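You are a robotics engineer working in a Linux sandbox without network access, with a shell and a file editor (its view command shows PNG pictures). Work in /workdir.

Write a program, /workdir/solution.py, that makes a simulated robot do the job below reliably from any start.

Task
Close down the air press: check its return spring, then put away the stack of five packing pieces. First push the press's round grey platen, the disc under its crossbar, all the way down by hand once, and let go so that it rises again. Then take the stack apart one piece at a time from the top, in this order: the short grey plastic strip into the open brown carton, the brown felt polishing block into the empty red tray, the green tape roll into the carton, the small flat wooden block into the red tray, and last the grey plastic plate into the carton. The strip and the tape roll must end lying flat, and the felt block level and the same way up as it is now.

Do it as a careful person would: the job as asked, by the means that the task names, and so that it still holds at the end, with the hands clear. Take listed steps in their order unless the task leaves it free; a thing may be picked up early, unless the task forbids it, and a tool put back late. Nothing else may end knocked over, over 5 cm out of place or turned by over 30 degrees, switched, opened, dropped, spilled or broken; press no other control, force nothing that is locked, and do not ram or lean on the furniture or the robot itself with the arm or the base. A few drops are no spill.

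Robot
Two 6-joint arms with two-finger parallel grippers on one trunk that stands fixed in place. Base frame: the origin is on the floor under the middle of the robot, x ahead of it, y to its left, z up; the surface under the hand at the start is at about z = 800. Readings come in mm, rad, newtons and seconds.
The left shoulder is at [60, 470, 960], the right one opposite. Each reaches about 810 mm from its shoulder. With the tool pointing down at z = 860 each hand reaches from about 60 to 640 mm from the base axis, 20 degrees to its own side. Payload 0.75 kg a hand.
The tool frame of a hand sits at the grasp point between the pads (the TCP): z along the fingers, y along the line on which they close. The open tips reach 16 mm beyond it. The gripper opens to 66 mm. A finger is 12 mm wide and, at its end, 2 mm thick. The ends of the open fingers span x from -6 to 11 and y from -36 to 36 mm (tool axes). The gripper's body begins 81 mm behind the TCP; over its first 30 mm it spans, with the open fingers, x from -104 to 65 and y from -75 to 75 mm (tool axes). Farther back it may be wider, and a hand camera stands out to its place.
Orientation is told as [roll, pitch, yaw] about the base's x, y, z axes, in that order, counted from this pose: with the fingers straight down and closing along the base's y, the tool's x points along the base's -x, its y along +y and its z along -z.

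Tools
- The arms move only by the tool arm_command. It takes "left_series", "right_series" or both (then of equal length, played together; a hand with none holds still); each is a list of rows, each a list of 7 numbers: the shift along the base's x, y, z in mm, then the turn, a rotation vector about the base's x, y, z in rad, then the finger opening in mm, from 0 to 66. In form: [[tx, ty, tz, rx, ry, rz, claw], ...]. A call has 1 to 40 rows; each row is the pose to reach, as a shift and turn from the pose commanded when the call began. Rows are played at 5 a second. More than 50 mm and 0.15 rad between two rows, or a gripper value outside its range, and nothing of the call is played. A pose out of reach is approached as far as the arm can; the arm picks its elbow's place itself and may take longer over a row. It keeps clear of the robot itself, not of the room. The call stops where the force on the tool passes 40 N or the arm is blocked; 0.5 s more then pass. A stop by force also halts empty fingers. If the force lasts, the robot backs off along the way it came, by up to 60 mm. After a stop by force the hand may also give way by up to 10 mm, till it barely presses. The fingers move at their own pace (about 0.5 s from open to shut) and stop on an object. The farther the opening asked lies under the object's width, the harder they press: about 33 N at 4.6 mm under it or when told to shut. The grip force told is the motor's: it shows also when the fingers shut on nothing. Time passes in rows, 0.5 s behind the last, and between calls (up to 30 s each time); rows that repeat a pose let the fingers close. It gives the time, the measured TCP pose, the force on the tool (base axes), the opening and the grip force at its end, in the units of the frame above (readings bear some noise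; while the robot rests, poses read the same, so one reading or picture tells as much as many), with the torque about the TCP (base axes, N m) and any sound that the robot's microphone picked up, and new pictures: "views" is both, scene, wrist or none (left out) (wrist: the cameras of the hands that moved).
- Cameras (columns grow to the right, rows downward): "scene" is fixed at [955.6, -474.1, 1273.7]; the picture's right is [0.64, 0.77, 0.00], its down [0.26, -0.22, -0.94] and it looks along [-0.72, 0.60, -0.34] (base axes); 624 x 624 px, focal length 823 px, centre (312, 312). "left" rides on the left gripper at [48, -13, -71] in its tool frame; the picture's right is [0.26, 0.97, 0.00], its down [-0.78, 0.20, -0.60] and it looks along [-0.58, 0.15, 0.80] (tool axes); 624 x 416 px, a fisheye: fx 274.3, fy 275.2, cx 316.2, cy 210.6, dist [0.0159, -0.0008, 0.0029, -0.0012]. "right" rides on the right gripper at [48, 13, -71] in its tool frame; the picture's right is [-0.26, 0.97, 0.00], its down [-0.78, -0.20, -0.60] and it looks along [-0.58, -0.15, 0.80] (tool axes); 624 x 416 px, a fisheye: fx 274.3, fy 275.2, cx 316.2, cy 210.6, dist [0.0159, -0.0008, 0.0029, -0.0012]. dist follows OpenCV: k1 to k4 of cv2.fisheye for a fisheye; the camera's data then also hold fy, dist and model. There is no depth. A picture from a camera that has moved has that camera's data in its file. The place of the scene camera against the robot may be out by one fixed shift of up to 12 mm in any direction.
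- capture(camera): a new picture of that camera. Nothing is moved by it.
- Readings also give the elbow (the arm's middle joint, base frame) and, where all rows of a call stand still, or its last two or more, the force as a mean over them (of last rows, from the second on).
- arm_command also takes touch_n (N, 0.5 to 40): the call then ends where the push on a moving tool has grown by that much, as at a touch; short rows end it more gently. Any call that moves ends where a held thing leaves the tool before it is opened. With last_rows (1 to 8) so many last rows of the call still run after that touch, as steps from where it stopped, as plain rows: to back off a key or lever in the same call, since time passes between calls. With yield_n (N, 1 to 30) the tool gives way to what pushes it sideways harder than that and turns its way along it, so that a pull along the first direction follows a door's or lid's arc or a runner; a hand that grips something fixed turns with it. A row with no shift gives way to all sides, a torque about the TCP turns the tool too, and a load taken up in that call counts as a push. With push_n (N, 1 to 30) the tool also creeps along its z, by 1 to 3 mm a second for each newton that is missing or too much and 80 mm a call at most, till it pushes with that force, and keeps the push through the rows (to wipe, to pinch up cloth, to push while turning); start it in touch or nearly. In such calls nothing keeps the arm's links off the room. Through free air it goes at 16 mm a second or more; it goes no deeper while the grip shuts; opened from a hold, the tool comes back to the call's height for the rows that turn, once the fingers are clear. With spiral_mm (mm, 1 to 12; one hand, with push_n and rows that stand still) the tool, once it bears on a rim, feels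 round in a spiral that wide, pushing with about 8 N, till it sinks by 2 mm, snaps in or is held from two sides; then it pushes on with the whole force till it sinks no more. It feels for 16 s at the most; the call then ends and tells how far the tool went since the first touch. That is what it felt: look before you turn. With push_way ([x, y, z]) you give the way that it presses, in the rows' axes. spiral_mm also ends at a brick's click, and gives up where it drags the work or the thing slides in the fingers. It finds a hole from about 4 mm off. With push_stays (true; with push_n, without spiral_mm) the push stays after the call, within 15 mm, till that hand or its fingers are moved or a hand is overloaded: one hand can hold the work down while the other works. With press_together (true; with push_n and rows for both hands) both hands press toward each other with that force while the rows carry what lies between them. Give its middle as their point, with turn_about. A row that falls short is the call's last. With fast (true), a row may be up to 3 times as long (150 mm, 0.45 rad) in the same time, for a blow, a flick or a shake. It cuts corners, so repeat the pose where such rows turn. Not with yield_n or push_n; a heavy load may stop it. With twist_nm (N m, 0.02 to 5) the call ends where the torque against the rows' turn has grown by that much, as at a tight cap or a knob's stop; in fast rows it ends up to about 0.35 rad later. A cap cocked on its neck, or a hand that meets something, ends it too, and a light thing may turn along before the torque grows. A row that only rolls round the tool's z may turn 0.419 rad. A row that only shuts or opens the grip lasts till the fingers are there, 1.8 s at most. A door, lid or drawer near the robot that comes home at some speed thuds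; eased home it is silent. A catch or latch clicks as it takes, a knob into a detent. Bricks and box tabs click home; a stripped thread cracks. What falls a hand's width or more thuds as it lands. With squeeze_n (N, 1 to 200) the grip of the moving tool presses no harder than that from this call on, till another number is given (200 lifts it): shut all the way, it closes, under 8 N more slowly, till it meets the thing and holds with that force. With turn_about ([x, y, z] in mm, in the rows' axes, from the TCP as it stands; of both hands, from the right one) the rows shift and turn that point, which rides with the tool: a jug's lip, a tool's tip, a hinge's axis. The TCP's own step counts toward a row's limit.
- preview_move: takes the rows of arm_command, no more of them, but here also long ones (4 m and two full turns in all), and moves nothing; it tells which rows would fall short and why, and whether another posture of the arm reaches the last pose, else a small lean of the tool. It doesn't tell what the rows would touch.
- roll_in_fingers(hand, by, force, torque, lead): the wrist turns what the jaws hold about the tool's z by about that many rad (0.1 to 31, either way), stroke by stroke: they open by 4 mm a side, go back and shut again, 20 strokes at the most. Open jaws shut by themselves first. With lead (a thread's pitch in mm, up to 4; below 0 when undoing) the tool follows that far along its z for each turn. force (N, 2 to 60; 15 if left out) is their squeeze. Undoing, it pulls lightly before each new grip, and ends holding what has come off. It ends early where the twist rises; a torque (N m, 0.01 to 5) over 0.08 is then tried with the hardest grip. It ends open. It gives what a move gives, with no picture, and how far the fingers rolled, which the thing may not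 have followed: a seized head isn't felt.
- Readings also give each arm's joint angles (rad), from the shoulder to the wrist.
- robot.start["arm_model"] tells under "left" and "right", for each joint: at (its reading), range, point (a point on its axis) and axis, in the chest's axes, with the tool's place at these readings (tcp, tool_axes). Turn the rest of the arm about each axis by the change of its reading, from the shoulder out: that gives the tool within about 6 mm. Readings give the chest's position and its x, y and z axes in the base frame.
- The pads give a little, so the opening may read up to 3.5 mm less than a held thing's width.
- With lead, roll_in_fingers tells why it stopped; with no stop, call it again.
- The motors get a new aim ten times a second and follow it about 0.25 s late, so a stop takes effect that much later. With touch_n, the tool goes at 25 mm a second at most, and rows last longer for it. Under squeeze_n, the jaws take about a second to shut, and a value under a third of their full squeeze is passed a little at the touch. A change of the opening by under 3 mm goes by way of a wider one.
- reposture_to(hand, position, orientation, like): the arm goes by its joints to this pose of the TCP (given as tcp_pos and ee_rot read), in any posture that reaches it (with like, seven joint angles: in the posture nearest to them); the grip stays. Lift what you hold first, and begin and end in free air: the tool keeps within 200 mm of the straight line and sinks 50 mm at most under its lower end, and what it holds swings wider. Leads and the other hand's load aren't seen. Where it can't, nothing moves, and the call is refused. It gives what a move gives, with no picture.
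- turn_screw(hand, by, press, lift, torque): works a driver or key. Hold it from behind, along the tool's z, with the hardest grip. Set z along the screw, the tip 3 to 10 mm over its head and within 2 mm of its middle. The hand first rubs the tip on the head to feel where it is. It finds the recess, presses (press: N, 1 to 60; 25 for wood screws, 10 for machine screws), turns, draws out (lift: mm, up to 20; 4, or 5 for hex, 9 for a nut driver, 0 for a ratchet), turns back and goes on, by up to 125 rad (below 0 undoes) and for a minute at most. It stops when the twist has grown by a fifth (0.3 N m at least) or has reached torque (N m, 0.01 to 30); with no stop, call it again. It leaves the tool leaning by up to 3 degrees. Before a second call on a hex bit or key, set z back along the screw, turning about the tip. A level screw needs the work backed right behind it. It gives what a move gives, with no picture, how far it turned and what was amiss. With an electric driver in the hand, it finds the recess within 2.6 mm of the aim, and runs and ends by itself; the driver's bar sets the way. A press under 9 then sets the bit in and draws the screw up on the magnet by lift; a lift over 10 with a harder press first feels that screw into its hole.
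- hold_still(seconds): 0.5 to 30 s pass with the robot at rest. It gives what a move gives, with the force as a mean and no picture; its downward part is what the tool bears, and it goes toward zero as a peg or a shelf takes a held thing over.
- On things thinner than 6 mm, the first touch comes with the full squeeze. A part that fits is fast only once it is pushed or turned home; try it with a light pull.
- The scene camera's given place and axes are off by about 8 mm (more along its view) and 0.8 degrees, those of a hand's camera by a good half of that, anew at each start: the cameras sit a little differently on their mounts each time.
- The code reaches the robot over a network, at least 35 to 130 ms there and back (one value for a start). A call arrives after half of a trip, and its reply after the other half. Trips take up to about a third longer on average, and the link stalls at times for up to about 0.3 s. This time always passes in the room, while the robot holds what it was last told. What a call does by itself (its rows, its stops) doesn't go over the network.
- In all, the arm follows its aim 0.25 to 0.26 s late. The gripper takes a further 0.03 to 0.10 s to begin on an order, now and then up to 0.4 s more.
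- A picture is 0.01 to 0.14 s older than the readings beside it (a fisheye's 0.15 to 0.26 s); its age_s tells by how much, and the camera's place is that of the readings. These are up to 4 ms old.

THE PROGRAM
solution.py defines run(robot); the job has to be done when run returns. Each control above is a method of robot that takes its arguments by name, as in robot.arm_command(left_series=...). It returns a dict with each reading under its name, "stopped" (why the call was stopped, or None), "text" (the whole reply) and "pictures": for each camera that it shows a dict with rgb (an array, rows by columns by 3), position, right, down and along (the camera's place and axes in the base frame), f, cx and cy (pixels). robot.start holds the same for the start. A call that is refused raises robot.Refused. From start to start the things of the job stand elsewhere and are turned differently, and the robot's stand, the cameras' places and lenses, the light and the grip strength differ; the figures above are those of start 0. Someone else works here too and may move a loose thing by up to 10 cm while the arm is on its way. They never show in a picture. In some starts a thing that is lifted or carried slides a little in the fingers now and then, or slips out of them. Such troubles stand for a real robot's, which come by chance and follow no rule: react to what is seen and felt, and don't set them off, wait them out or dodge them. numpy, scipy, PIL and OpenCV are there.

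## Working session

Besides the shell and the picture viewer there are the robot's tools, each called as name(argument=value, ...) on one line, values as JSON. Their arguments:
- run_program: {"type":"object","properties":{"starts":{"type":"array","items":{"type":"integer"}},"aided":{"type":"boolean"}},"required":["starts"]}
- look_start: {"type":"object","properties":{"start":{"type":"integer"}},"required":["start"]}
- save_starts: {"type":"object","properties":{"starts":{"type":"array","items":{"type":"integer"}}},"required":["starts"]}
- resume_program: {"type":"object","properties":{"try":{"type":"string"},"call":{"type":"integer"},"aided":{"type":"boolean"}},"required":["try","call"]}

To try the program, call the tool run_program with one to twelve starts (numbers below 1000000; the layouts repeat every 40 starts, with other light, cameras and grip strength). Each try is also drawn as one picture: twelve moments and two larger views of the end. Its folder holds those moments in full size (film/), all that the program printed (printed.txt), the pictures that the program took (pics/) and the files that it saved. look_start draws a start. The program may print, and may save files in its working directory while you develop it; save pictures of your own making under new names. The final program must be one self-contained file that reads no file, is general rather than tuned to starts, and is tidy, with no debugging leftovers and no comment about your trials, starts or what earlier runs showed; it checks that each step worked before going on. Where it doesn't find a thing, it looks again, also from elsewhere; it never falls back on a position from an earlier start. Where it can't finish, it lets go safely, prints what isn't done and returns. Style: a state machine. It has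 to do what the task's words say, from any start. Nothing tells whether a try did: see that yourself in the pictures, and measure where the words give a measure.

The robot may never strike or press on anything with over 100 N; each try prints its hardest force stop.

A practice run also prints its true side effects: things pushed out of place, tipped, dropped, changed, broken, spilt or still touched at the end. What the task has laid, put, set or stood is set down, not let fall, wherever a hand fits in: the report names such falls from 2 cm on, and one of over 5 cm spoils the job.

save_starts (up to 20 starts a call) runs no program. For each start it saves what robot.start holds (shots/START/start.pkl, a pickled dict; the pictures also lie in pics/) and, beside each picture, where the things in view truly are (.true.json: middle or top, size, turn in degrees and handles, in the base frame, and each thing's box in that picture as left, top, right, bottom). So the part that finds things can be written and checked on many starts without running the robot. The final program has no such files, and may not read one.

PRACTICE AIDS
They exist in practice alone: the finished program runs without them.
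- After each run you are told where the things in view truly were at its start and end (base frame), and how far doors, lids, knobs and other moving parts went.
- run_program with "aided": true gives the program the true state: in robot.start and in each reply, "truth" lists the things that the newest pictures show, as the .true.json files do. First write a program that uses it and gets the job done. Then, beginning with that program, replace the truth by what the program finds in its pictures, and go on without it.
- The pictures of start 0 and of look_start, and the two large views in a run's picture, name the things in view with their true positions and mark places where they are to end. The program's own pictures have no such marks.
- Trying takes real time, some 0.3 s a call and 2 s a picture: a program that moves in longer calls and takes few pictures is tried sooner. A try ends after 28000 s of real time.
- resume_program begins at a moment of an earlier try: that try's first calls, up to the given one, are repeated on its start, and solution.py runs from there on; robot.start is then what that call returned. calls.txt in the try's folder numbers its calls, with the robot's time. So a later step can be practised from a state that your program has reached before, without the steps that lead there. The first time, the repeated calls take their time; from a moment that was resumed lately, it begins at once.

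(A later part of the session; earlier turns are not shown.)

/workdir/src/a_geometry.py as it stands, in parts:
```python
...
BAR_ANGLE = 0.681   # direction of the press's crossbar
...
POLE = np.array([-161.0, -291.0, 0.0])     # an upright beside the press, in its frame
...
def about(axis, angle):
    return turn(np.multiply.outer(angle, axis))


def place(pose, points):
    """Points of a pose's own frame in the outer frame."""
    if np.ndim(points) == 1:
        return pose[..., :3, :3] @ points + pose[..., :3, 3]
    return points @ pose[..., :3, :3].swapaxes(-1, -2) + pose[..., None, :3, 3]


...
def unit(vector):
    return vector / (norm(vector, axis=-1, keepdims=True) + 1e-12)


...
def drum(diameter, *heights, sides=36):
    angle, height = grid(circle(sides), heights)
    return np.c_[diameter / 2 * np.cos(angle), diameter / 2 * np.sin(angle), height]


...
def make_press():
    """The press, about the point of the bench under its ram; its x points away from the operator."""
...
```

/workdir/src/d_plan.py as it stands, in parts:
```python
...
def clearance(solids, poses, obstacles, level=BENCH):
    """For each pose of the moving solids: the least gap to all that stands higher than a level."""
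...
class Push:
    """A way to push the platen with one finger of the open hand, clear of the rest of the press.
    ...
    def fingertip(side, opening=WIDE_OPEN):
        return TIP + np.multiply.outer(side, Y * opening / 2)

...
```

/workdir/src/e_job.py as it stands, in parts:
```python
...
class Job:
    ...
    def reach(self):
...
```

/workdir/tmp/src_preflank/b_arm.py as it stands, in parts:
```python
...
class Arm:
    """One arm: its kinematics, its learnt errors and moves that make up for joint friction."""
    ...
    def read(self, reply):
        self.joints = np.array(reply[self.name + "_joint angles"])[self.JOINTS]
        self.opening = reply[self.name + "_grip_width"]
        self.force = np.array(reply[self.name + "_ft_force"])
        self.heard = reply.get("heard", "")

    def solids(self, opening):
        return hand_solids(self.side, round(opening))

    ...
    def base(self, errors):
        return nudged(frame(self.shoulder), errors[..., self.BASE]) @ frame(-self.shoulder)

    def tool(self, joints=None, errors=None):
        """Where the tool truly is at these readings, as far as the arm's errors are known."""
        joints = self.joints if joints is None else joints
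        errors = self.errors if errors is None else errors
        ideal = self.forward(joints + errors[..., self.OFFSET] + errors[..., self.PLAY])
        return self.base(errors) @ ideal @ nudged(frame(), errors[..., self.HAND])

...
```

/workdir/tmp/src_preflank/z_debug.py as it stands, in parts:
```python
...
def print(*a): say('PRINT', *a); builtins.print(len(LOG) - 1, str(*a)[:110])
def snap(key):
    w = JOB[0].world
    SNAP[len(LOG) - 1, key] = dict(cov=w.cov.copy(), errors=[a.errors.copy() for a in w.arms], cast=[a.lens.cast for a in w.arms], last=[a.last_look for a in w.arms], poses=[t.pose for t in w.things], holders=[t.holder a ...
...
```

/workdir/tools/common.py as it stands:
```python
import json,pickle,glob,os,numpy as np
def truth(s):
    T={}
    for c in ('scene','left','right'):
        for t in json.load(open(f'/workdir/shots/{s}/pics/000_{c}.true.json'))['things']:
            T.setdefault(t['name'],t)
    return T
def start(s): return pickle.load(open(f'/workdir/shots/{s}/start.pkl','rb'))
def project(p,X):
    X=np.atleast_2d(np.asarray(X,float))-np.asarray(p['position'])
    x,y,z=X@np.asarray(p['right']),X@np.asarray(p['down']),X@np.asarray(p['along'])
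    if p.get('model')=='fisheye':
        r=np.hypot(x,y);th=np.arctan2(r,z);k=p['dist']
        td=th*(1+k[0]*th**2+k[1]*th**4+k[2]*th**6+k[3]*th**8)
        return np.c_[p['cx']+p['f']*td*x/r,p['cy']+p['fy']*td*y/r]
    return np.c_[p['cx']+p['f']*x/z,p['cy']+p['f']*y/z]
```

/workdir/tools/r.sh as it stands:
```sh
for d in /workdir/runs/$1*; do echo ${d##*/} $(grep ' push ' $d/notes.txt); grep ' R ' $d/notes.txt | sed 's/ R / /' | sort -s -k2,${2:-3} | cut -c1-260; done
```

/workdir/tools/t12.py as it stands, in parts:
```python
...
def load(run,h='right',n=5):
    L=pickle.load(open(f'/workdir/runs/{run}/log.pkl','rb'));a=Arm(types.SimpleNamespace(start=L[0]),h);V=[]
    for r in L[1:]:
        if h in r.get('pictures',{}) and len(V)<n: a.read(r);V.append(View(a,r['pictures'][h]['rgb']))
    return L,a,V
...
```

run_program(starts=[203,212,228,162,180,179,160], aided=true)

```text
start 203: the program ran to its end; ended at 278 s after 113 calls; force stops 8, the hardest at 45 N; side effects: none; picture: runs/061_start203/film.png
truly, at the start (base frame, mm): press platen middle [701.0, -93.0, 946.0], slid to -0.0 (shut 0.0, open 70.0); short grey plastic strip middle [410.0, -80.0, 882.0], turned -90.0 degrees; coaster carton middle [466.0, 76.0, 822.0], turned -171.0 degrees; felt polishing block middle [410.0, -80.0, 858.0], turned -90.0 degrees; red parts tray middle [349.0, -269.0, 816.0], turned 163.0 degrees; insulating tape middle [410.0, -80.0, 832.0], turned -90.0 degrees; wooden packing piece middle [410.0, -80.0, 819.0], turned -90.0 degrees; grey plastic plate middle [410.0, -80.0, 807.0], turned -90.0 degrees; clamp pad middle [577.0, -184.0, 830.0], slid to -0.0 (shut 0.0, open 30.0); pine blank middle [622.0, 197.0, 834.0], turned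 -88.0 degrees
truly, at the end (base frame, mm): press platen middle [701.0, -93.0, 946.0], slid to -0.0 (shut 0.0, open 70.0); short grey plastic strip middle [410.0, -80.0, 882.0], turned -90.0 degrees; coaster carton middle [466.0, 76.0, 822.0], turned -171.0 degrees; felt polishing block middle [410.0, -80.0, 858.0], turned -90.0 degrees; red parts tray middle [349.0, -269.0, 816.0], turned 163.0 degrees; insulating tape middle [410.0, -80.0, 832.0], turned -90.0 degrees; wooden packing piece middle [410.0, -80.0, 819.0], turned -90.0 degrees; grey plastic plate middle [410.0, -80.0, 807.0], turned -90.0 degrees; grooved pine coaster middle [719.0, -214.0, 864.0], turned -90.0 degrees; black suction head middle [703.0, -345.0, 885.0], turned -90.0 degrees; clamp pad middle [577.0, -184.0, 830.0], slid to -0.0 (shut 0.0, open 30.0); thin grey plastic shim middle [948.0, -25.0, 857.0], turned -90.0 degrees; cork scrap middle [677.0, -439.0, 879.0], turned -90.0 degrees; amber vacuum tube middle [876.0, -375.0, 827.0]; blue glue dauber middle [740.0, 195.0, 826.0], turned -80.0 degrees; pine blank middle [622.0, 197.0, 834.0], turned -88.0 degrees
truly, parts that move: press platen slides from 0 (shut) to 70 (open) mm: -0 at the start, -0 to 70 on the way, -0 at the end; clamp pad slides from 0 (shut) to 30 (open) mm: -0 at the start, -0 to -0 on the way, -0 at the end; fittings drawer slides from 0 (shut) to 340 (open) mm: 0 at the start, 0 to 0 on the way, 0 at the end; transfer pusher slides from 0 (shut) to 122 (open) mm: -0 at the start, -0 to -0 on the way, -0 at the end
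107 Not done: the strip is not laid in the carton; the felt block is not laid in the red tray; the tape roll is no

start 212: the program ran to its end; ended at 330 s after 139 calls; force stops 16, the hardest at 46 N; side effects: none; picture: runs/061_start212/film.png
truly, at the start (base frame, mm): press platen middle [701.0, -93.0, 946.0], slid to -0.0 (shut 0.0, open 70.0); short grey plastic strip middle [410.0, -80.0, 882.0], turned -90.0 degrees; coaster carton middle [431.0, 130.0, 822.0], turned 83.0 degrees; felt polishing block middle [410.0, -80.0, 858.0], turned -90.0 degrees; red parts tray middle [378.0, -245.0, 816.0], turned -113.0 degrees; insulating tape middle [410.0, -80.0, 832.0], turned -90.0 degrees; wooden packing piece middle [410.0, -80.0, 819.0], turned -90.0 degrees; grey plastic plate middle [410.0, -80.0, 807.0], turned -90.0 degrees; clamp pad middle [577.0, -184.0, 830.0], slid to -0.0 (shut 0.0, open 30.0); pine blank middle [622.0, 197.0, 834.0], turned -88.0 degrees
truly, at the end (base frame, mm): press platen middle [701.0, -93.0, 946.0], slid to -0.0 (shut 0.0, open 70.0); short grey plastic strip middle [410.0, -80.0, 882.0], turned -90.0 degrees; coaster carton middle [431.0, 130.0, 822.0], turned 83.0 degrees; felt polishing block middle [410.0, -80.0, 858.0], turned -90.0 degrees; red parts tray middle [378.0, -245.0, 816.0], turned -113.0 degrees; insulating tape middle [410.0, -80.0, 832.0], turned -90.0 degrees; wooden packing piece middle [410.0, -80.0, 819.0], turned -90.0 degrees; grey plastic plate middle [410.0, -80.0, 807.0], turned -90.0 degrees; grooved pine coaster middle [719.0, -215.0, 864.0], turned -90.0 degrees; clamp pad middle [577.0, -184.0, 830.0], slid to -0.0 (shut 0.0, open 30.0); transfer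 pusher middle [731.0, -319.0, 873.0], slid to -0.0 (shut 0.0, open 122.0); black suction head middle [703.0, -345.0, 885.0], turned -90.0 degrees; thin grey plastic shim middle [947.0, -25.0, 857.0], turned -90.0 degrees; cork scrap middle [677.0, -439.0, 879.0], turned -90.0 degrees; amber vacuum tube middle [876.0, -375.0, 827.0]; blue glue dauber middle [740.0, 195.0, 826.0], turned -80.0 degrees
truly, parts that move: press platen slides from 0 (shut) to 70 (open) mm: -0 at the start, -0 to 70 on the way, -0 at the end; clamp pad slides from 0 (shut) to 30 (open) mm: -0 at the start, -0 to -0 on the way, -0 at the end; fittings drawer slides from 0 (shut) to 340 (open) mm: 0 at the start, 0 to 0 on the way, 0 at the end; transfer pusher slides from 0 (shut) to 122 (open) mm: -0 at the start, -0 to -0 on the way, -0 at the end
133 Not done: the strip is not laid in the carton; the felt block is not laid in the red tray; the tape roll is no

start 228: the program ran to its end; ended at 304 s after 124 calls; force stops 10, the hardest at 42 N; side effects: none; picture: runs/061_start228/film.png
truly, at the start (base frame, mm): press platen middle [701.0, -93.0, 946.0], slid to -0.0 (shut 0.0, open 70.0); short grey plastic strip middle [410.0, -80.0, 882.0], turned -90.0 degrees; coaster carton middle [437.0, 65.0, 822.0], turned -52.0 degrees; felt polishing block middle [410.0, -80.0, 858.0], turned -90.0 degrees; red parts tray middle [373.0, -236.0, 816.0], turned -80.0 degrees; insulating tape middle [410.0, -80.0, 832.0], turned -90.0 degrees; wooden packing piece middle [410.0, -80.0, 819.0], turned -90.0 degrees; grey plastic plate middle [410.0, -80.0, 807.0], turned -90.0 degrees; clamp pad middle [577.0, -184.0, 830.0], slid to -0.0 (shut 0.0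, open 30.0); fittings drawer middle [406.0, -7.0, 675.0], slid to 0.0 (shut 0.0, open 340.0)
truly, at the end (base frame, mm): press platen middle [701.0, -93.0, 946.0], slid to -0.0 (shut 0.0, open 70.0); short grey plastic strip middle [410.0, -80.0, 882.0], turned -90.0 degrees; coaster carton middle [437.0, 65.0, 822.0], turned -52.0 degrees; felt polishing block middle [410.0, -80.0, 858.0], turned -90.0 degrees; red parts tray middle [373.0, -236.0, 816.0], turned -80.0 degrees; insulating tape middle [410.0, -80.0, 832.0], turned -90.0 degrees; wooden packing piece middle [410.0, -80.0, 819.0], turned -90.0 degrees; grey plastic plate middle [410.0, -80.0, 807.0], turned -90.0 degrees; grooved pine coaster middle [719.0, -214.0, 864.0], turned -90.0 degrees; clamp pad middle [577.0, -184.0, 830.0], slid to -0.0 (shut 0.0, open 30.0); transfer pusher middle [731.0, -319.0, 873.0], slid to -0.0 (shut 0.0, open 122.0); black suction head middle [703.0, -345.0, 885.0], turned -90.0 degrees; thin grey plastic shim middle [948.0, -25.0, 857.0], turned -90.0 degrees; cork scrap middle [677.0, -439.0, 879.0], turned -90.0 degrees; amber vacuum tube middle [876.0, -375.0, 827.0]; blue glue dauber middle [740.0, 195.0, 826.0], turned -80.0 degrees
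truly, parts that move: press platen slides from 0 (shut) to 70 (open) mm: -0 at the start, -0 to 70 on the way, -0 at the end; clamp pad slides from 0 (shut) to 30 (open) mm: -0 at the start, -0 to -0 on the way, -0 at the end; fittings drawer slides from 0 (shut) to 340 (open) mm: 0 at the start, 0 to 0 on the way, 0 at the end; transfer pusher slides from 0 (shut) to 122 (open) mm: -0 at the start, -0 to -0 on the way, -0 at the end
118 Not done: the strip is not laid in the carton; the felt block is not laid in the red tray; the tape roll is no

start 162: the program ran to its end; ended at 245 s after 92 calls; force stops 0; side effects: none; picture: runs/061_start162/film.png
truly, at the start (base frame, mm): press platen middle [701.0, -143.0, 946.0], slid to -0.0 (shut 0.0, open 70.0); short grey plastic strip middle [410.0, -130.0, 882.0], turned -90.0 degrees; coaster carton middle [448.0, 25.0, 822.0], turned -31.0 degrees; felt polishing block middle [410.0, -130.0, 858.0], turned -90.0 degrees; red parts tray middle [387.0, -280.0, 816.0], turned 0.0 degrees; insulating tape middle [410.0, -130.0, 832.0], turned -90.0 degrees; wooden packing piece middle [410.0, -130.0, 819.0], turned -90.0 degrees; grey plastic plate middle [410.0, -130.0, 807.0], turned -90.0 degrees; clamp pad middle [577.0, -234.0, 830.0], slid to -0.0 (shut 0.0, open 30.0); cork pad middle [615.0, 415.0, 811.0], turned -90.0 degrees; cork pad middle [616.0, 413.0, 808.0], turned -93.0 degrees; grooved pine coaster middle [605.0, 555.0, 806.0], turned -82.0 degrees; cork pad middle [615.0, 416.0, 805.0], turned -88.0 degrees; green cork tray middle [615.0, 415.0, 809.0], turned -90.0 degrees; pine blank middle [619.0, 262.0, 834.0], turned -89.0 degrees; grooved pine coaster middle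 [600.0, 690.0, 806.0], turned -96.0 degrees
truly, at the end (base frame, mm): press platen middle [701.0, -143.0, 946.0], slid to -0.0 (shut 0.0, open 70.0); short grey plastic strip middle [410.0, -130.0, 882.0], turned -90.0 degrees; coaster carton middle [448.0, 25.0, 822.0], turned -31.0 degrees; felt polishing block middle [410.0, -130.0, 858.0], turned -90.0 degrees; red parts tray middle [387.0, -280.0, 816.0], turned 0.0 degrees; insulating tape middle [410.0, -130.0, 832.0], turned -90.0 degrees; wooden packing piece middle [410.0, -130.0, 819.0], turned -90.0 degrees; grey plastic plate middle [410.0, -130.0, 807.0], turned -90.0 degrees; grooved pine coaster middle [719.0, -264.0, 864.0], turned -90.0 degrees; transfer pusher middle [731.0, -369.0, 873.0], slid to -0.0 (shut 0.0, open 122.0); black suction head middle [703.0, -395.0, 885.0], turned -90.0 degrees; clamp pad middle [577.0, -234.0, 830.0], slid to -0.0 (shut 0.0, open 30.0); thin grey plastic shim middle [948.0, -75.0, 857.0], turned -90.0 degrees; cork scrap middle [677.0, -489.0, 879.0], turned -90.0 degrees; amber vacuum tube middle [876.0, -425.0, 827.0]; blue glue dauber middle [740.0, 145.0, 826.0], turned -80.0 degrees
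truly, parts that move: press platen slides from 0 (shut) to 70 (open) mm: -0 at the start, -0 to 70 on the way, -0 at the end; clamp pad slides from 0 (shut) to 30 (open) mm: -0 at the start, -0 to -0 on the way, -0 at the end; fittings drawer slides from 0 (shut) to 340 (open) mm: 0 at the start, 0 to 0 on the way, 0 at the end; transfer pusher slides from 0 (shut) to 122 (open) mm: -0 at the start, -0 to -0 on the way, -0 at the end
86 Not done: the strip is not laid in the carton; the felt block is not laid in the red tray; the tape roll is no

start 180: the program ran to its end; ended at 300 s after 112 calls; force stops 8, the hardest at 42 N; side effects: none; picture: runs/061_start180/film.png
truly, at the start (base frame, mm): press platen middle [651.0, -93.0, 946.0], slid to -0.0 (shut 0.0, open 70.0); short grey plastic strip middle [360.0, -80.0, 882.0], turned -90.0 degrees; coaster carton middle [420.0, 44.0, 822.0], turned -80.0 degrees; felt polishing block middle [360.0, -80.0, 858.0], turned -90.0 degrees; red parts tray middle [320.0, -218.0, 816.0], turned -86.0 degrees; insulating tape middle [360.0, -80.0, 832.0], turned -90.0 degrees; wooden packing piece middle [360.0, -80.0, 819.0], turned -90.0 degrees; grey plastic plate middle [360.0, -80.0, 807.0], turned -90.0 degrees; clamp pad middle [527.0, -184.0, 830.0], slid to -0.0 (shut 0.0, open 30.0); pine blank middle [572.0, 197.0, 834.0], turned -88.0 degrees; pine blank middle [571.0, 197.0, 822.0], turned -88.0 degrees; black suction head middle [653.0, -345.0, 885.0], turned -90.0 degrees; grooved pine coaster middle [669.0, -214.0, 864.0], turned -90.0 degrees; pine blank middle [572.0, 197.0, 810.0], turned -90.0 degrees; fittings drawer middle [356.0, -7.0, 675.0], slid to 0.0 (shut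 0.0, open 340.0)
truly, at the end (base frame, mm): press platen middle [651.0, -93.0, 946.0], slid to -0.0 (shut 0.0, open 70.0); short grey plastic strip middle [360.0, -80.0, 882.0], turned -90.0 degrees; coaster carton middle [420.0, 44.0, 822.0], turned -80.0 degrees; felt polishing block middle [360.0, -80.0, 858.0], turned -90.0 degrees; red parts tray middle [320.0, -218.0, 816.0], turned -86.0 degrees; insulating tape middle [360.0, -80.0, 832.0], turned -90.0 degrees; wooden packing piece middle [360.0, -80.0, 819.0], turned -90.0 degrees; grey plastic plate middle [360.0, -80.0, 807.0], turned -90.0 degrees; clamp pad middle [527.0, -184.0, 830.0], slid to -0.0 (shut 0.0, open 30.0); grooved pine coaster middle [669.0, -214.0, 864.0], turned -90.0 degrees; pine blank middle [572.0, 197.0, 834.0], turned -88.0 degrees; pine blank middle [571.0, 197.0, 822.0], turned -88.0 degrees; pine blank middle [572.0, 197.0, 810.0], turned -90.0 degrees; blue glue dauber middle [690.0, 195.0, 826.0], turned -80.0 degrees; transfer pusher middle [681.0, -319.0, 873.0], slid to -0.0 (shut 0.0, open 122.0); black suction head middle [653.0, -345.0, 885.0], turned -90.0 degrees
truly, parts that move: press platen slides from 0 (shut) to 70 (open) mm: -0 at the start, -0 to 70 on the way, -0 at the end; clamp pad slides from 0 (shut) to 30 (open) mm: -0 at the start, -0 to -0 on the way, -0 at the end; fittings drawer slides from 0 (shut) to 340 (open) mm: 0 at the start, 0 to 0 on the way, 0 at the end; transfer pusher slides from 0 (shut) to 122 (open) mm: -0 at the start, -0 to -0 on the way, -0 at the end; mill door turns from 0 (shut) to 110 (open) degrees: 0 at the start, 0 to 0 on the way, 0 at the end
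28 Setback in 'approach_platen': stopped in row 4 (right hand): the force on the tool passed its limit at 42 N (t
106 Not done: the strip is not laid in the carton; the felt block is not laid in the red tray; the tape roll is no

start 179: the program ran to its end; ended at 287 s after 119 calls; force stops 13, the hardest at 40 N; side effects: none; picture: runs/061_start179/film.png
truly, at the start (base frame, mm): press platen middle [751.0, -193.0, 946.0], slid to -0.0 (shut 0.0, open 70.0); short grey plastic strip middle [460.0, -180.0, 882.0], turned -90.0 degrees; coaster carton middle [496.0, -3.0, 822.0], turned -35.0 degrees; felt polishing block middle [460.0, -180.0, 858.0], turned -90.0 degrees; red parts tray middle [377.0, -316.0, 816.0], turned -168.0 degrees; insulating tape middle [460.0, -180.0, 832.0], turned -90.0 degrees; wooden packing piece middle [460.0, -180.0, 819.0], turned -90.0 degrees; grey plastic plate middle [460.0, -180.0, 807.0], turned -90.0 degrees
truly, at the end (base frame, mm): press platen middle [751.0, -193.0, 946.0], slid to -0.0 (shut 0.0, open 70.0); short grey plastic strip middle [460.0, -180.0, 882.0], turned -90.0 degrees; coaster carton middle [496.0, -3.0, 822.0], turned -35.0 degrees; felt polishing block middle [460.0, -180.0, 858.0], turned -90.0 degrees; red parts tray middle [377.0, -316.0, 816.0], turned -168.0 degrees; insulating tape middle [460.0, -180.0, 832.0], turned -90.0 degrees; wooden packing piece middle [460.0, -180.0, 819.0], turned -90.0 degrees; grey plastic plate middle [460.0, -180.0, 807.0], turned -90.0 degrees; grooved pine coaster middle [769.0, -315.0, 864.0], turned -90.0 degrees; clamp pad middle [627.0, -284.0, 830.0], slid to -0.0 (shut 0.0, open 30.0); pine blank middle [672.0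, 97.0, 834.0], turned -88.0 degrees; pine blank middle [671.0, 97.0, 822.0], turned -88.0 degrees; blue glue dauber middle [790.0, 95.0, 826.0], turned -80.0 degrees; transfer pusher middle [781.0, -419.0, 873.0], slid to -0.0 (shut 0.0, open 122.0); black suction head middle [753.0, -445.0, 885.0], turned -90.0 degrees; black vacuum lever middle [913.0, 115.0, 883.0], turned to -25.0 degrees (shut -25.0, open 25.0)
truly, parts that move: press platen slides from 0 (shut) to 70 (open) mm: -0 at the start, -0 to 70 on the way, -0 at the end; fittings drawer slides from 0 (shut) to 340 (open) mm: 0 at the start, 0 to 0 on the way, 0 at the end; clamp pad slides from 0 (shut) to 30 (open) mm: -0 at the start, -0 to -0 on the way, -0 at the end; tools drawer slides from 0 (shut) to 340 (open) mm: 0 at the start, 0 to 0 on the way, 0 at the end; transfer pusher slides from 0 (shut) to 122 (open) mm: -0 at the start, -0 to -0 on the way, -0 at the end; black vacuum lever turns from -25 (shut) to 25 (open) degrees: -25 at the start, -25 to -25 on the way, -25 at the end
113 Not done: the strip is not laid in the carton; the felt block is not laid in the red tray; the tape roll is no

start 160: the program ran to its end; ended at 367 s after 162 calls; force stops 34, the hardest at 52 N; side effects: none; picture: runs/061_start160/film.png
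truly, at the start (base frame, mm): press platen middle [651.0, -43.0, 946.0], slid to -0.0 (shut 0.0, open 70.0); short grey plastic strip middle [360.0, -30.0, 882.0], turned -90.0 degrees; coaster carton middle [411.0, 162.0, 822.0], turned 75.0 degrees; felt polishing block middle [360.0, -30.0, 858.0], turned -90.0 degrees; red parts tray middle [310.0, -171.0, 816.0], turned -10.0 degrees; insulating tape middle [360.0, -30.0, 832.0], turned -90.0 degrees; wooden packing piece middle [360.0, -30.0, 819.0], turned -90.0 degrees; grey plastic plate middle [360.0, -30.0, 807.0], turned -90.0 degrees; clamp pad middle [527.0, -134.0, 830.0], slid to -0.0 (shut 0.0, open 30.0); pine blank middle [572.0, 247.0, 834.0], turned -88.0 degrees; pine blank middle [571.0, 247.0, 822.0], turned -88.0 degrees; pine blank middle [572.0, 247.0, 810.0], turned -90.0 degrees; fittings drawer middle [356.0, 43.0, 675.0], slid to 0.0 (shut 0.0, open 340.0)
truly, at the end (base frame, mm): press platen middle [651.0, -43.0, 946.0], slid to -0.0 (shut 0.0, open 70.0); short grey plastic strip middle [360.0, -30.0, 882.0], turned -90.0 degrees; coaster carton middle [411.0, 162.0, 822.0], turned 75.0 degrees; felt polishing block middle [360.0, -30.0, 858.0], turned -90.0 degrees; red parts tray middle [310.0, -171.0, 816.0], turned -10.0 degrees; insulating tape middle [360.0, -30.0, 832.0], turned -90.0 degrees; wooden packing piece middle [360.0, -30.0, 819.0], turned -90.0 degrees; grey plastic plate middle [360.0, -30.0, 807.0], turned -90.0 degrees; grooved pine coaster middle [669.0, -165.0, 864.0], turned -90.0 degrees; clamp pad middle [527.0, -134.0, 830.0], slid to -0.0 (shut 0.0, open 30.0); transfer pusher middle [681.0, -269.0, 873.0], slid to -0.0 (shut 0.0, open 122.0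); black suction head middle [653.0, -295.0, 885.0], turned -90.0 degrees; pine blank middle [572.0, 247.0, 834.0], turned -88.0 degrees; pine blank middle [571.0, 247.0, 822.0], turned -88.0 degrees; blue glue dauber middle [690.0, 245.0, 826.0], turned -80.0 degrees; pine blank middle [572.0, 247.0, 810.0], turned -90.0 degrees
truly, parts that move: press platen slides from 0 (shut) to 70 (open) mm: -0 at the start, -0 to 70 on the way, -0 at the end; clamp pad slides from 0 (shut) to 30 (open) mm: -0 at the start, -0 to -0 on the way, -0 at the end; fittings drawer slides from 0 (shut) to 340 (open) mm: 0 at the start, 0 to 0 on the way, 0 at the end; transfer pusher slides from 0 (shut) to 122 (open) mm: -0 at the start, -0 to -0 on the way, -0 at the end; mill door turns from 0 (shut) to 110 (open) degrees: 0 at the start, 0 to 0 on the way, 0 at the end
156 Not done: the strip is not laid in the carton; the felt block is not laid in the red tray; the tape roll is no
```

```bash
cd /workdir && sh tools/r.sh 061; sed -n '1,200p' runs/061_start180/notes.txt | grep -v ' look\| locate' | head -20 | cut -c1-200
```

```text
061_start160 28 push left 8.1 [ 1. 5.3 23.2 22.7 -146.5 -12. 74.9]
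91 7 23@25 F-16,30|X4/6@23|44@24 F-5,28|X3/6@24|X4/6@24|X3/6@23|58@25 F-10,33|X4/7@24|X4/7@24|X6/7@24|X7/7T@24|X7/7@24|X7/7@24|X7/7@23|X7/7@23|66@25 F-3,34|X4/7@24|X7/7@23|X7/7@24|X7/7@25|X7/7@24|X6/7@23|X7/7@24|X7/7@24|X7/7@25|X7/7@24|X7/7@24|X7/7@24|X6/7@23|
156 7 26@26 F-7,25|X3/6@24|47@25 F-4,26|66@24 F-12,35T [70.0] W1 
104 7 27@25 F-10,26|X4/6@24|47@25 F-6,26|X5/7@24|67@25 F-5,32T [70.0] W0 
130 7 28@26 F11,18|57@26 F-0,23|67@26 F-3,28T [70.0] W0 
119 7 29@25 F-4,23|58@25 F-2,24|66@25 F-7,30T|X4/7@24|X4/6@24|67@24 F-9,34 [70.0] W0 
143 7 29@25 F2,22|X4/6@24|X3/6@22|53@25 F-1,24|67@23 F-10,33T [70.0] W0 
061_start162 29 push right 4.9 [ 1. -8.9 -22.4 47.2 -139.5 -4.8 54.5]
77 7 24@-21 F-1,24|52@-20 F22,24|69@-21 F0,27T [70.0] W0 
38 7 25@-21 F-18,26|56@-21 F5,23|69@-21 F-13,28T [70.0] W0 
86 7 25@-21 F-5,24|51@-22 F9,24|69@-21 F-1,30T [70.0] W0 
67 7 27@-23 F-16,26|57@-22 F-13,25|69@-23 F2,27T [70.0] W0 
48 7 28@-21 F-6,24|55@-20 F-6,26|69@-22 F-7,28T [70.0] W0 
58 7 30@-21 F-6,21|59@-22 F6,24|70@-22 F0,29T [70.0] W0 
061_start179 28 push right 1.1 [ -1. -4. 26.5 -22.9 8.8 19.1 35. ]
81 7 26@27 F-16,22|X3/6@27|X2/6@26|40@28 F-15,24|69@27 F-5,24T [70.0] W0 
51 7 26@28 F-26,25|53@28 F29,23|70@28 F-19,29T [70.0] W1 
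113 7 31@29 F14,20|54@28 F30,26|X7/7@30|39@28 F-3,21|X3/6@28|X3/3@28|59@28 F-18,25|X4/7@30|70@28 F2,27T [70.0] W0 
91 7 32@27 F14,20|62@27 F33,22|69@27 F-13,26T [70.0] W0 
68 7 34@29 F-6,20|X4/7@28|46@28 F-20,27|X5/6@27|X6/6@27|X4/6@27|X6/6T@29|70@29 F-23,29 [70.0] W0 
39 7 X3/6@26|22@26 F-25,22|56@29 F1,23|69@29 F-10,26T [70.0] W0 
061_start180 35 push right 4.1 [ -1. -10.4 23.1 -34. 25.5 9.5 52.2]
101 7 17@23 F-19,25|X3/6@23|50@24 F-10,22|X4/7@32 [44.3] W0 FAIL
46 7 22@23 F-7,23|X3/6@23|52@23 F-12,23|71@24 F-6,31T [70.0] W0 
79 7 24@24 F-11,21|46@25 F-23,26|71@23 F-20,30T [69.4] W0 
93 7 25@22 F-8,20|51@23 F-1,25|71@22 F27,28T [70.0] W0 
66 7 26@24 F-14,21|53@23 F-10,24|71@24 F14,29T [70.0] W0 
56 7 27@24 F17,19|53@23 F-19,25|71@25 F19,30T [70.0] W0 
061_start203 29 push right 4.0 [ 1. -8.2 -23.6 43. -134.4 -6.3 54.9]
61 7 24@-24 F-9,24|55@-23 F-1,24|69@-25 F24,24T [70.0] W0 
107 7 27@-23 F19,22|53@-22 F-8,25|X6/6T@-28|X4/6@-27|69@-27 F-0,29 [70.0] W1 
38 7 28@-22 F-6,24|60@-22 F10,24|70@-26 F-9,28T [70.0] W0 
82 7 28@-22 F-4,24|53@-22 F0,25|65@-22 F-0,32|X4/7@-26|X6/6T@-28|X5/7@-29|X7/7@-29|71@-28 F17,27 [70.0] W0 
50 7 28@-24 F12,21|56@-23 F2,24|70@-26 F-12,30T [70.0] W0 
93 7 X3/6@-24|21@-23 F19,20|54@-24 F3,25|70@-28 F-2,31T [70.0] W0 
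061_start212 31 push right 3.7 [ 1. -8.8 -24.2 42.8 -135.1 -9. 50.4]
116 7 19@-24 F-14,27|X3/6@-25|51@-24 F-3,26|X5/6@-25|X3/6@-26|60@-23 F-8,30|X4/7@-26|X3/7@-29|X4/7@-28|X7/7@-26|X7/7@-27|X4/7@-27|X6/7@-25|68@-29 F-5,37T [68.4] W1 
80 7 23@-24 F-15,26|54@-24 F4,25|X6/6T@-27|69@-30 F-8,27 [70.0] W0 FAIL
42 7 26@-24 F-7,24|55@-24 F19,24|70@-29 F-3,31T [70.0] W0 
128 7 28@-24 F1,22|51@-25 F-6,25|70@-31 F-13,33T [70.0] W0 FAIL
55 7 31@-23 F1,23|59@-24 F5,23|X6/6T@-28|70@-30 F-1,25 [70.0] W0 
66 7 X5/6@-25|35@-25 F22,24|X6/6@-29|X2/6@-31 [41.2] W0 FAIL
061_start228 30 push right 3.4 [ 1. -8.7 -24.4 42.7 -135. -6.9 48.1]
70 7 20@-25 F-18,26|51@-24 F10,24|69@-29 F3,31T [70.0] W0 
40 7 24@-23 F-20,25|55@-23 F18,22|X7/7T@-27|68@-30 F-6,31|X2/6@-31 [55.5] W0 FAIL
85 7 25@-23 F10,24|56@-23 F10,23|X3/7@-28|X3/3@-27|59@-24 F-4,28|69@-28 F14,26T [70.0] W0 
60 7 25@-24 F-10,24|54@-24 F9,23|X3/6@-27|X4/6@-26|58@-26 F5,29|68@-28 F12,29T [70.0] W0 
104 7 27@-22 F15,20|54@-24 F14,23|X7/7@-26|X4/6@-26|X3/6@-27|47@-25 F-9,27|68@-29 F0,34T [69.1] W1 
118 7 28@-22 F4,20|54@-23 F1,23|65@-28 F-15,32T|69@-30 F1,30 [70.0] W0 
22 survey red t[ 314.8 -221.2  816. ] y93 t0; carto[416.9  41.8 822.5] y-171 t0; strip[355.7 -81.2 882. ] y-90 t0; press[646.6 -98.  800. ] y-0 t0 t75
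24 STOP stopped in row 22 (right hand): F at 42 N  40
25 STOP stopped in row 4 (right hand): F at 40 N  24
26 STOP stopped in row 5 (right hand): F at 40 N  24
27 STOP stopped in row 5 (right hand): F at 40 N  24
28 STOP stopped in row 4 (right hand): F at 42 N  23
28 PRINT Setback in 'approach_platen': stopped in row 4 (right hand): the force on the tool passed its limit at 42 N (the readings are from after the stop); the commanded pose is now the measured one
30 survey red t[ 314.8 -221.2  816. ] y93 t0; carto[416.9  41.8 822.5] y-171 t0; strip[355.7 -81.2 882. ] y-90 t0; press[646.6 -98.  800. ] y-0 t0 t124
35 push right 4.1 [ -1.  -10.4  23.1 -34.   25.5   9.5  52.2]
37  d-1.3 at -10,23 F29,14
38  d22.3 at -12,23 F-7,23
39  d22.4 at -12,24 F7,20
40 STOP stopped in row 3 (right hand): F at 40 N  6
41  d24.0 at -11,23 F16,17
42  d52.3 at -13,23 F-12,23
43  d51.0 at -13,24 F-27,23
44 SOUND heard: thud
44  d70.9 at -12,24 F-6,31
45  d-10.7 at -4,23 F-1,-8
46  d-46.2 at -9,31 F36,-8
```

```bash
cd /workdir && cat tools/dev.py | head -40; cat > tmp/l1.py <<'E'
exec(open('/workdir/tools/dev.py').read())
run_,c0,c1=sys.argv[1],int(sys.argv[2]),int(sys.argv[3])
d=glob.glob('/workdir/runs/'+run_+'*')[0];LOG=pickle.load(open(d+'/log.pkl','rb'));SNAP=pickle.load(open(d+'/snap.pkl','rb'))
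for c in range(c0,c1+1):
    l=LOG[c]
    if l['call']!='arm_command': continue
    name='left' if 'left_series' in l['args'] else 'right'
    k=max([k for k in SNAP if k[0]<=max(c,23)] );s=SNAP[k]
    if s['poses'][-1] is None: s=SNAP[min(k for k in SNAP if SNAP[k]['poses'][-1] is not None)]
    a=Arm(types.SimpleNamespace(start=LOG[0]),name);a.errors=s['errors'][name=='left'];a.read(l)
    press=make_press();press.pose=s['poses'][-1];P=a.tool();w=[]
    for i,h in enumerate(a.solids(a.opening)):
        for j,b in enumerate(press.body):
            w.append((round(float(clearance([h],P[None],[types.SimpleNamespace(pose=press.pose,body=[b])],862)[0]),1),i,j))
    u=unit(a.reach(a.joints));t=unit(np.cross(Z,u));sh=place(a.base(a.errors),a.shoulder)
    tips=[place(inv(press.pose)@P,Push.fingertip(sd))@about(Z,BAR_ANGLE) for sd in (-1,1)];tip=min(tips,key=lambda t:t[2])
    print(c,(l['stopped'] or '')[15:17],'/%d'%len(l['args'][name+'_series']),'tip',tip[:2].round(),'%.0f'%(Push.TOUCH-tip[2]),'F',np.array([u@a.force,t@a.force,np.cross(u,t)@a.force]).round(),'lat%.0f'%(t@(place(press.pose,POLE)-sh)),'q',' '.join('%.2f'%x for x in a.joints-[0,0,a.crook,0,0,0]),' '.join('%.0f:%d-%d'%x for x in sorted(w)[:3]))
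E
python tmp/l1.py 061_start180 23 29; python tmp/l1.py 061_start212 36 42;python tmp/l1.py 061_start212 121 128; python tmp/l1.py 061_start160 50 66
```

```text
import sys,glob,pickle,time,types; sys.path.insert(0,'/workdir/tools')
from common import truth,start
exec(compile(''.join(open(f).read() for f in sorted(glob.glob('/workdir/src/[a-y]_*.py'))),'sol','exec'))
np.set_printoptions(precision=1,suppress=True,linewidth=200)
NAMES={'strip':'short grey plastic strip','felt block':'felt polishing block','tape roll':'insulating tape','wooden block':'wooden packing piece','plate':'grey plastic plate','carton':'coaster carton','tray':'red parts tray','press':'press platen'}
def truepose(t):
    if 'yaw' not in t: return frame(t['centre'][:2]+[800])
    return frame(t['centre'][:2]+[np.mean(t['foot_top_z'])],about(Z,np.radians(t['yaw'])))
def overlay(world,view,rgb,things=None,k=2,gamma=.8):
    im=cv2.resize((255*(rgb/255.)**gamma).astype('u1'),None,fx=k,fy=k,interpolation=cv2.INTER_CUBIC)
    for t in things or list(view.cover):
        if t.pose is None: continue
        for so in t.looks:
            for u in (view.outline(t,so,(world.to_camera(view,t.holder)@t.pose)[None])[2]+.5)*k-.5: cv2.circle(im,(int(u[0]*16),int(u[1]*16)),14,(0,255,255),-1,cv2.LINE_AA,4)
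    return im
def sheet(tiles,cols,path='/workdir/tmp/a.png'):
    tiles=list(tiles)+[tiles[0]*0]*(-len(tiles)%cols)
    cv2.imwrite(path,np.vstack([np.hstack(tiles[i:i+cols]) for i in range(0,len(tiles),cols)])[...,::-1])
23  /26 tip [ 12. 654.] -137 F [11. -2. -7.] lat-809 q 0.10 -0.53 1.72 -0.02 1.75 0.03 30:0-0 30:0-1 30:0-2
24 22 /40 tip [-406.  -47.] -318 F [-14.   1.   3.] lat1 q 0.19 -0.15 0.77 0.28 1.84 0.51 5:7-20 30:0-0 30:0-1
25 4  /24 tip [-401.  -47.] -320 F [ 7.  2. -1.] lat-3 q 0.20 -0.15 0.78 0.27 1.82 0.49 6:7-20 30:0-0 30:0-1
26 5  /24 tip [-400.  -49.] -322 F [ 9.  1. -1.] lat-4 q 0.20 -0.15 0.77 0.26 1.82 0.49 6:7-20 30:0-0 30:0-1
27 5  /24 tip [-393.  -44.] -322 F [-14.   0.   3.] lat-7 q 0.21 -0.15 0.77 0.29 1.80 0.50 5:7-20 30:0-0 30:0-1
28 4  /23 tip [-388.  -38.] -324 F [1. 0. 4.] lat-12 q 0.22 -0.15 0.78 0.30 1.77 0.53 6:7-20 30:0-0 30:0-1
29  /3 tip [-388.  -39.] -323 F [15.  1.  0.] lat-12 q 0.22 -0.16 0.78 0.29 1.77 0.53 6:7-20 30:0-0 30:0-1
36  /6 tip [-12. -23.] 26 F [-7. -5. 24.] lat-81 q 0.33 1.01 0.48 1.13 0.72 -2.72 1:0-4 4:1-1 7:1-0
37  /6 tip [-11. -25.] 25 F [ 4. -1. 20.] lat-58 q 0.28 1.05 0.54 1.58 0.78 -2.94 5:1-1 8:3-1 14:1-0
38  /6 tip [-13. -23.] 56 F [19. -3. 24.] lat-82 q 0.33 1.05 0.50 1.16 0.70 -2.76 3:0-4 3:1-1 4:0-0
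39  /6 tip [-11. -25.] 51 F [ 7.  1. 21.] lat-60 q 0.29 1.09 0.54 1.56 0.76 -2.93 4:1-1 8:1-17 8:3-1
40  /6 tip [-14. -29.] 71 F [ -3. -10.  31.] lat-77 q 0.32 1.08 0.48 1.17 0.70 -2.72 3:1-1 8:1-17 10:3-1
41  /14 tip [ -6. -28.] -23 F [28.  1. -9.] lat-56 q 0.28 1.02 0.48 1.56 0.79 -2.90 6:1-1 10:1-4 11:1-0
42  /4 tip [-11. -31.] -11 F [27.  1. -8.] lat-55 q 0.28 1.00 0.55 1.59 0.78 -2.96 5:1-1 13:3-1 14:1-0
121  /3 tip [-10. -23.] -14 F [34.  0. -9.] lat-59 q 0.28 0.99 0.56 1.62 0.79 -2.99 5:1-1 7:1-0 7:3-1
122  /3 tip [-11. -23.] -12 F [-19.   1.   5.] lat-57 q 0.28 1.00 0.55 1.61 0.80 -3.00 5:1-1 8:1-0 9:3-1
123  /3 tip [-11. -25.] -3 F [-26.  -2.  19.] lat-57 q 0.28 1.01 0.55 1.60 0.79 -2.97 6:1-1 9:3-1 10:1-0
124  /6 tip [-14. -24.] 28 F [ 1. -3. 22.] lat-80 q 0.33 1.00 0.51 1.16 0.71 -2.76 1:0-4 3:1-1 7:3-1
125  /6 tip [-11. -24.] 25 F [-0. -2. 20.] lat-57 q 0.28 1.05 0.54 1.59 0.79 -2.96 5:1-1 8:3-1 14:1-0
126  /6 tip [-13. -25.] 52 F [-6. -0. 25.] lat-82 q 0.33 1.04 0.50 1.15 0.69 -2.75 2:0-4 4:1-1 5:0-0
127  /6 tip [-12. -25.] 49 F [-2. -2. 21.] lat-58 q 0.28 1.09 0.54 1.58 0.78 -2.96 4:1-1 9:1-17 9:3-1
128  /6 tip [-16. -30.] 72 F [-13. -12.  33.] lat-76 q 0.32 1.06 0.51 1.18 0.69 -2.75 4:1-1 8:1-17 11:3-1
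50  /5 tip [ 3. 24.] 48 F [ 8.  3. 21.] lat-253 q 0.79 0.99 0.80 -2.17 0.51 -2.33 7:0-4 9:0-0 11:1-5
51 7  /7 tip [ 4. 25.] 64 F [-6.  0.  6.] lat-295 q 0.74 0.97 0.77 -1.73 0.29 -2.37 8:1-5 12:0-0 12:0-12
52  /6 tip [ 2. 25.] 54 F [12.  4. 18.] lat-254 q 0.79 0.99 0.81 -2.18 0.50 -2.32 8:0-4 9:0-0 12:1-5
53 7  /7 tip [ 4. 25.] 63 F [-12.  -0.   8.] lat-298 q 0.74 0.97 0.77 -1.76 0.28 -2.34 8:1-5 11:0-0 12:0-12
54  /6 tip [ 2. 25.] 54 F [13.  4. 17.] lat-253 q 0.79 0.99 0.80 -2.15 0.50 -2.35 8:0-4 9:0-0 11:1-5
55 7  /7 tip [ 3. 24.] 60 F [-8. -1.  8.] lat-298 q 0.74 0.96 0.77 -1.74 0.28 -2.34 8:1-5 10:0-0 11:0-12
56  /6 tip [ 2. 25.] 56 F [ 7.  3. 19.] lat-251 q 0.80 0.99 0.80 -2.15 0.50 -2.35 9:0-0 10:0-4 11:1-5
57 7  /7 tip [ 4. 24.] 61 F [-4. -2.  6.] lat-279 q 0.76 0.98 0.77 -1.87 0.35 -2.40 8:1-5 8:0-0 14:9-5
58  /5 tip [ 3. 26.] 54 F [15.  3. 19.] lat-251 q 0.80 0.99 0.81 -2.15 0.51 -2.35 8:0-4 9:0-0 11:1-5
59 7  /7 tip [ 4. 24.] 62 F [-5. -1.  6.] lat-288 q 0.75 0.98 0.76 -1.78 0.32 -2.39 9:1-5 10:0-0 13:9-5
60  /6 tip [ 3. 25.] 53 F [ 6.  3. 21.] lat-253 q 0.79 0.99 0.80 -2.16 0.51 -2.35 8:0-4 10:0-0 12:1-5
61  /7 tip [ 2. 26.] 70 F [-3.  1. 34.] lat-296 q 0.74 0.97 0.77 -1.70 0.28 -2.39 8:1-5 14:0-12 14:0-0
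62 4  /7 tip [ 4. 25.] 59 F [-6. -1.  5.] lat-286 q 0.76 0.97 0.76 -1.71 0.32 -2.48 8:1-5 9:0-0 14:9-5
63  /6 tip [ 2. 25.] 55 F [ 3.  3. 21.] lat-254 q 0.79 0.99 0.81 -2.18 0.50 -2.32 9:0-0 9:0-4 11:1-5
64 7  /7 tip [ 4. 24.] 60 F [-5. -2.  7.] lat-279 q 0.76 0.98 0.77 -1.89 0.36 -2.38 8:0-0 9:1-5 14:9-5
65  /5 tip [ 4. 25.] 46 F [12.  2. 20.] lat-254 q 0.79 0.98 0.81 -2.19 0.51 -2.32 8:0-4 10:0-0 12:1-5
66 7  /7 tip [ 4. 24.] 61 F [-3. -0.  6.] lat-296 q 0.74 0.97 0.77 -1.75 0.29 -2.35 9:1-5 10:0-0 13:0-12
```

```bash
cd /workdir && cat >> tmp/l1.py <<'E'
if len(sys.argv)>4:
    k=3.2;im=np.full((900,1500,3),255,'u1');T=inv(press.pose)@P
    def draw(pts,col,lab):
        for ax,o in (((0,1),(750,150)),):
            u=(pts[:,ax]*(k,-k)+o).astype('f4');h=cv2.convexHull(u).astype(int);cv2.polylines(im,[h],True,col,1,cv2.LINE_AA);cv2.putText(im,lab,tuple(u.mean(0).astype(int)),0,.5,col)
    for j,b in enumerate(press.body): draw(b.corners,(0,0,0),str(j))
    draw(drum(65,0),(0,128,0),'')
    for i,h in enumerate(a.solids(66)): draw(place(T,h.corners),(255,0,0) if i!=1 else (0,0,255),str(i))
    cv2.imwrite('/workdir/tmp/a.png',im[:,:1100])
E
python tmp/l1.py 061_start212 40 40 1; ls runs/061_start212/ runs/061_start212/pics | head -50
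```

```text
40  /6 tip [-14. -29.] 71 F [ -3. -10.  31.] lat-77 q 0.32 1.08 0.48 1.17 0.70 -2.72 3:1-1 8:1-17 10:3-1
runs/061_start212/:
calls.txt
film
film.png
log.pkl
notes.txt
pics
printed.txt
snap.pkl
solution.py

runs/061_start212/pics:
000_left.json
000_left.png
000_right.json
000_right.png
000_scene.json
000_scene.png
004_right.json
004_right.png
006_right.json
006_right.png
009_right.json
009_right.png
012_right.json
012_right.png
014_right.json
014_right.png
019_left.json
019_left.png
022_left.json
022_left.png
025_left.json
025_left.png
028_left.json
028_left.png
030_left.json
030_left.png
037_right.json
037_right.png
040_right.json
040_right.png
055_right.json
055_right.png
072_right.json
072_right.png
088_right.json
088_right.png
105_right.json
105_right.png
```

View /workdir/tmp/a.png

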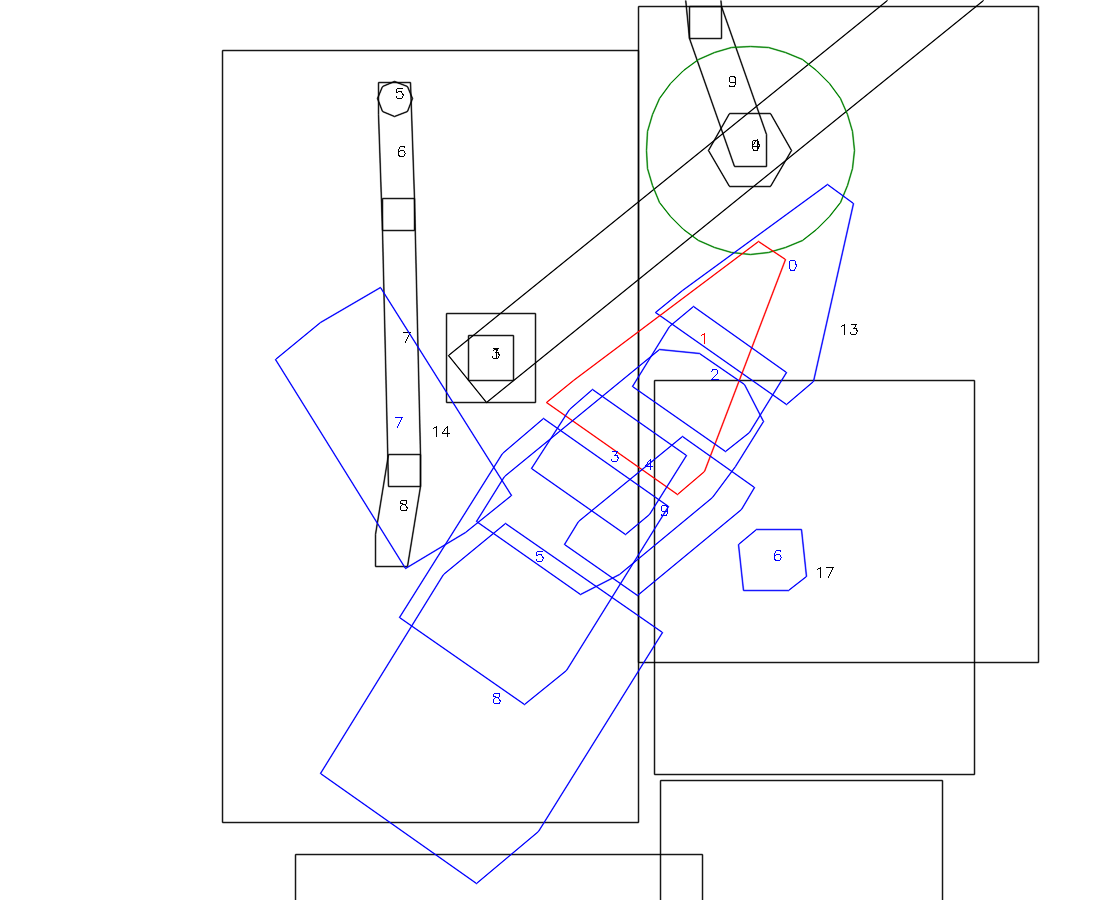

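```bash
cd /workdir && cat > solution.py <<'E'
def run(robot):
    robot.capture(camera='scene'); robot.capture(camera='right'); robot.capture(camera='left')
E
sed -n 38,43p runs/061_start212/calls.txt | cut -c1-100; sed -i 's/sorted(w)\[:3\]/sorted(w)[:int(__import__("os").environ.get("N",3))]/' tmp/l1.py; N=12 python tmp/l1.py 061_start212 40 40;  N=12 python tmp/l1.py 061_start162 34 36
```

```text
38 148.0 s arm_command
39 149.8 s arm_command
40 151.7 s arm_command
41 151.8 s capture
42 155.3 s arm_command
43 156.7 s arm_command
40  /6 tip [-14. -29.] 71 F [ -3. -10.  31.] lat-77 q 0.32 1.08 0.48 1.17 0.70 -2.72 3:1-1 8:1-17 10:3-1 10:5-1 11:4-1 11:0-0 12:5-3 12:5-0 12:0-4 13:3-17 14:7-3 14:4-8
34  /6 tip [-12. -21.] 58 F [ 5.  8. 23.] lat-82 q 0.22 1.02 0.53 1.22 0.85 -2.82 3:0-4 4:0-0 4:1-1 8:4-1 8:3-1 10:5-3 10:5-0 11:5-1 14:2-0 16:4-0 17:4-8 18:7-3
35  /6 tip [-11. -22.] 55 F [-1.  5. 19.] lat-59 q 0.17 1.07 0.56 1.57 0.93 -2.96 4:1-1 5:1-17 8:3-1 10:4-17 12:3-17 16:4-8 18:4-1 18:0-0 19:0-4 20:5-1 22:5-0 23:9-17
36  /6 tip [-12. -21.] 72 F [-13.   3.  28.] lat-81 q 0.22 1.04 0.53 1.24 0.85 -2.82 4:1-1 6:0-0 8:3-1 8:4-1 9:5-1 9:0-4 9:1-17 11:5-0 11:2-0 12:5-3 12:7-3 13:7-0
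```

resume_program(try="061_start212", call=40)

```text
start 212: the program ran to its end; ended at 152 s after 3 calls; force stops 0; side effects: press ram is still touched; picture: runs/062_start212/film.png
truly, at the start (base frame, mm): press platen middle [701.0, -93.0, 946.0], slid to -0.0 (shut 0.0, open 70.0); short grey plastic strip middle [410.0, -80.0, 882.0], turned -90.0 degrees; coaster carton middle [431.0, 130.0, 822.0], turned 83.0 degrees; felt polishing block middle [410.0, -80.0, 858.0], turned -90.0 degrees; red parts tray middle [378.0, -245.0, 816.0], turned -113.0 degrees; insulating tape middle [410.0, -80.0, 832.0], turned -90.0 degrees; wooden packing piece middle [410.0, -80.0, 819.0], turned -90.0 degrees; grey plastic plate middle [410.0, -80.0, 807.0], turned -90.0 degrees; clamp pad middle [577.0, -184.0, 830.0], slid to -0.0 (shut 0.0, open 30.0); pine blank middle [622.0, 197.0, 834.0], turned -88.0 degrees
truly, at the end (base frame, mm): press platen middle [701.0, -93.0, 876.0], slid to 70.0 (shut 0.0, open 70.0); short grey plastic strip middle [410.0, -80.0, 882.0], turned -90.0 degrees; coaster carton middle [431.0, 130.0, 822.0], turned 83.0 degrees; felt polishing block middle [410.0, -80.0, 858.0], turned -90.0 degrees; red parts tray middle [378.0, -245.0, 816.0], turned -113.0 degrees; insulating tape middle [410.0, -80.0, 832.0], turned -90.0 degrees; wooden packing piece middle [410.0, -80.0, 819.0], turned -90.0 degrees; grey plastic plate middle [410.0, -80.0, 807.0], turned -90.0 degrees; grooved pine coaster middle [719.0, -215.0, 864.0], turned -90.0 degrees; clamp pad middle [577.0, -184.0, 830.0], slid to -0.0 (shut 0.0, open 30.0); transfer pusher middle [731.0, -319.0, 873.0], slid to -0.0 (shut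 0.0, open 122.0); black suction head middle [703.0, -345.0, 885.0], turned -90.0 degrees; thin grey plastic shim middle [947.0, -25.0, 857.0], turned -90.0 degrees; amber vacuum tube middle [876.0, -375.0, 827.0]; blue glue dauber middle [740.0, 195.0, 826.0], turned -80.0 degrees; pine blank middle [622.0, 197.0, 834.0], turned -88.0 degrees
truly, parts that move: press platen slides from 0 (shut) to 70 (open) mm: -0 at the start, -0 to 70 on the way, 70 at the end; clamp pad slides from 0 (shut) to 30 (open) mm: -0 at the start, -0 to -0 on the way, -0 at the end; fittings drawer slides from 0 (shut) to 340 (open) mm: 0 at the start, 0 to 0 on the way, 0 at the end; transfer pusher slides from 0 (shut) to 122 (open) mm: -0 at the start, -0 to -0 on the way, -0 at the end
```

```bash
cd /workdir && ls runs/062*/pics; python - <<'E'
import cv2,glob,numpy as np
s=cv2.imread(sorted(glob.glob('/workdir/runs/062*/pics/*scene.png'))[-1]);r=cv2.imread(sorted(glob.glob('/workdir/runs/062*/pics/*right.png'))[-1])
g=lambda i:(255*(i/255.)**.6).astype('u1')
a=cv2.resize(g(s[330:624,200:560]),None,fx=3,fy=3,interpolation=cv2.INTER_CUBIC)
b=cv2.resize(g(r),(1080,720))
cv2.imwrite('/workdir/tmp/a.png',np.vstack([a,b]))
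E
```

```text
056_scene.json
056_scene.png
057_right.json
057_right.png
058_left.json
058_left.png
```

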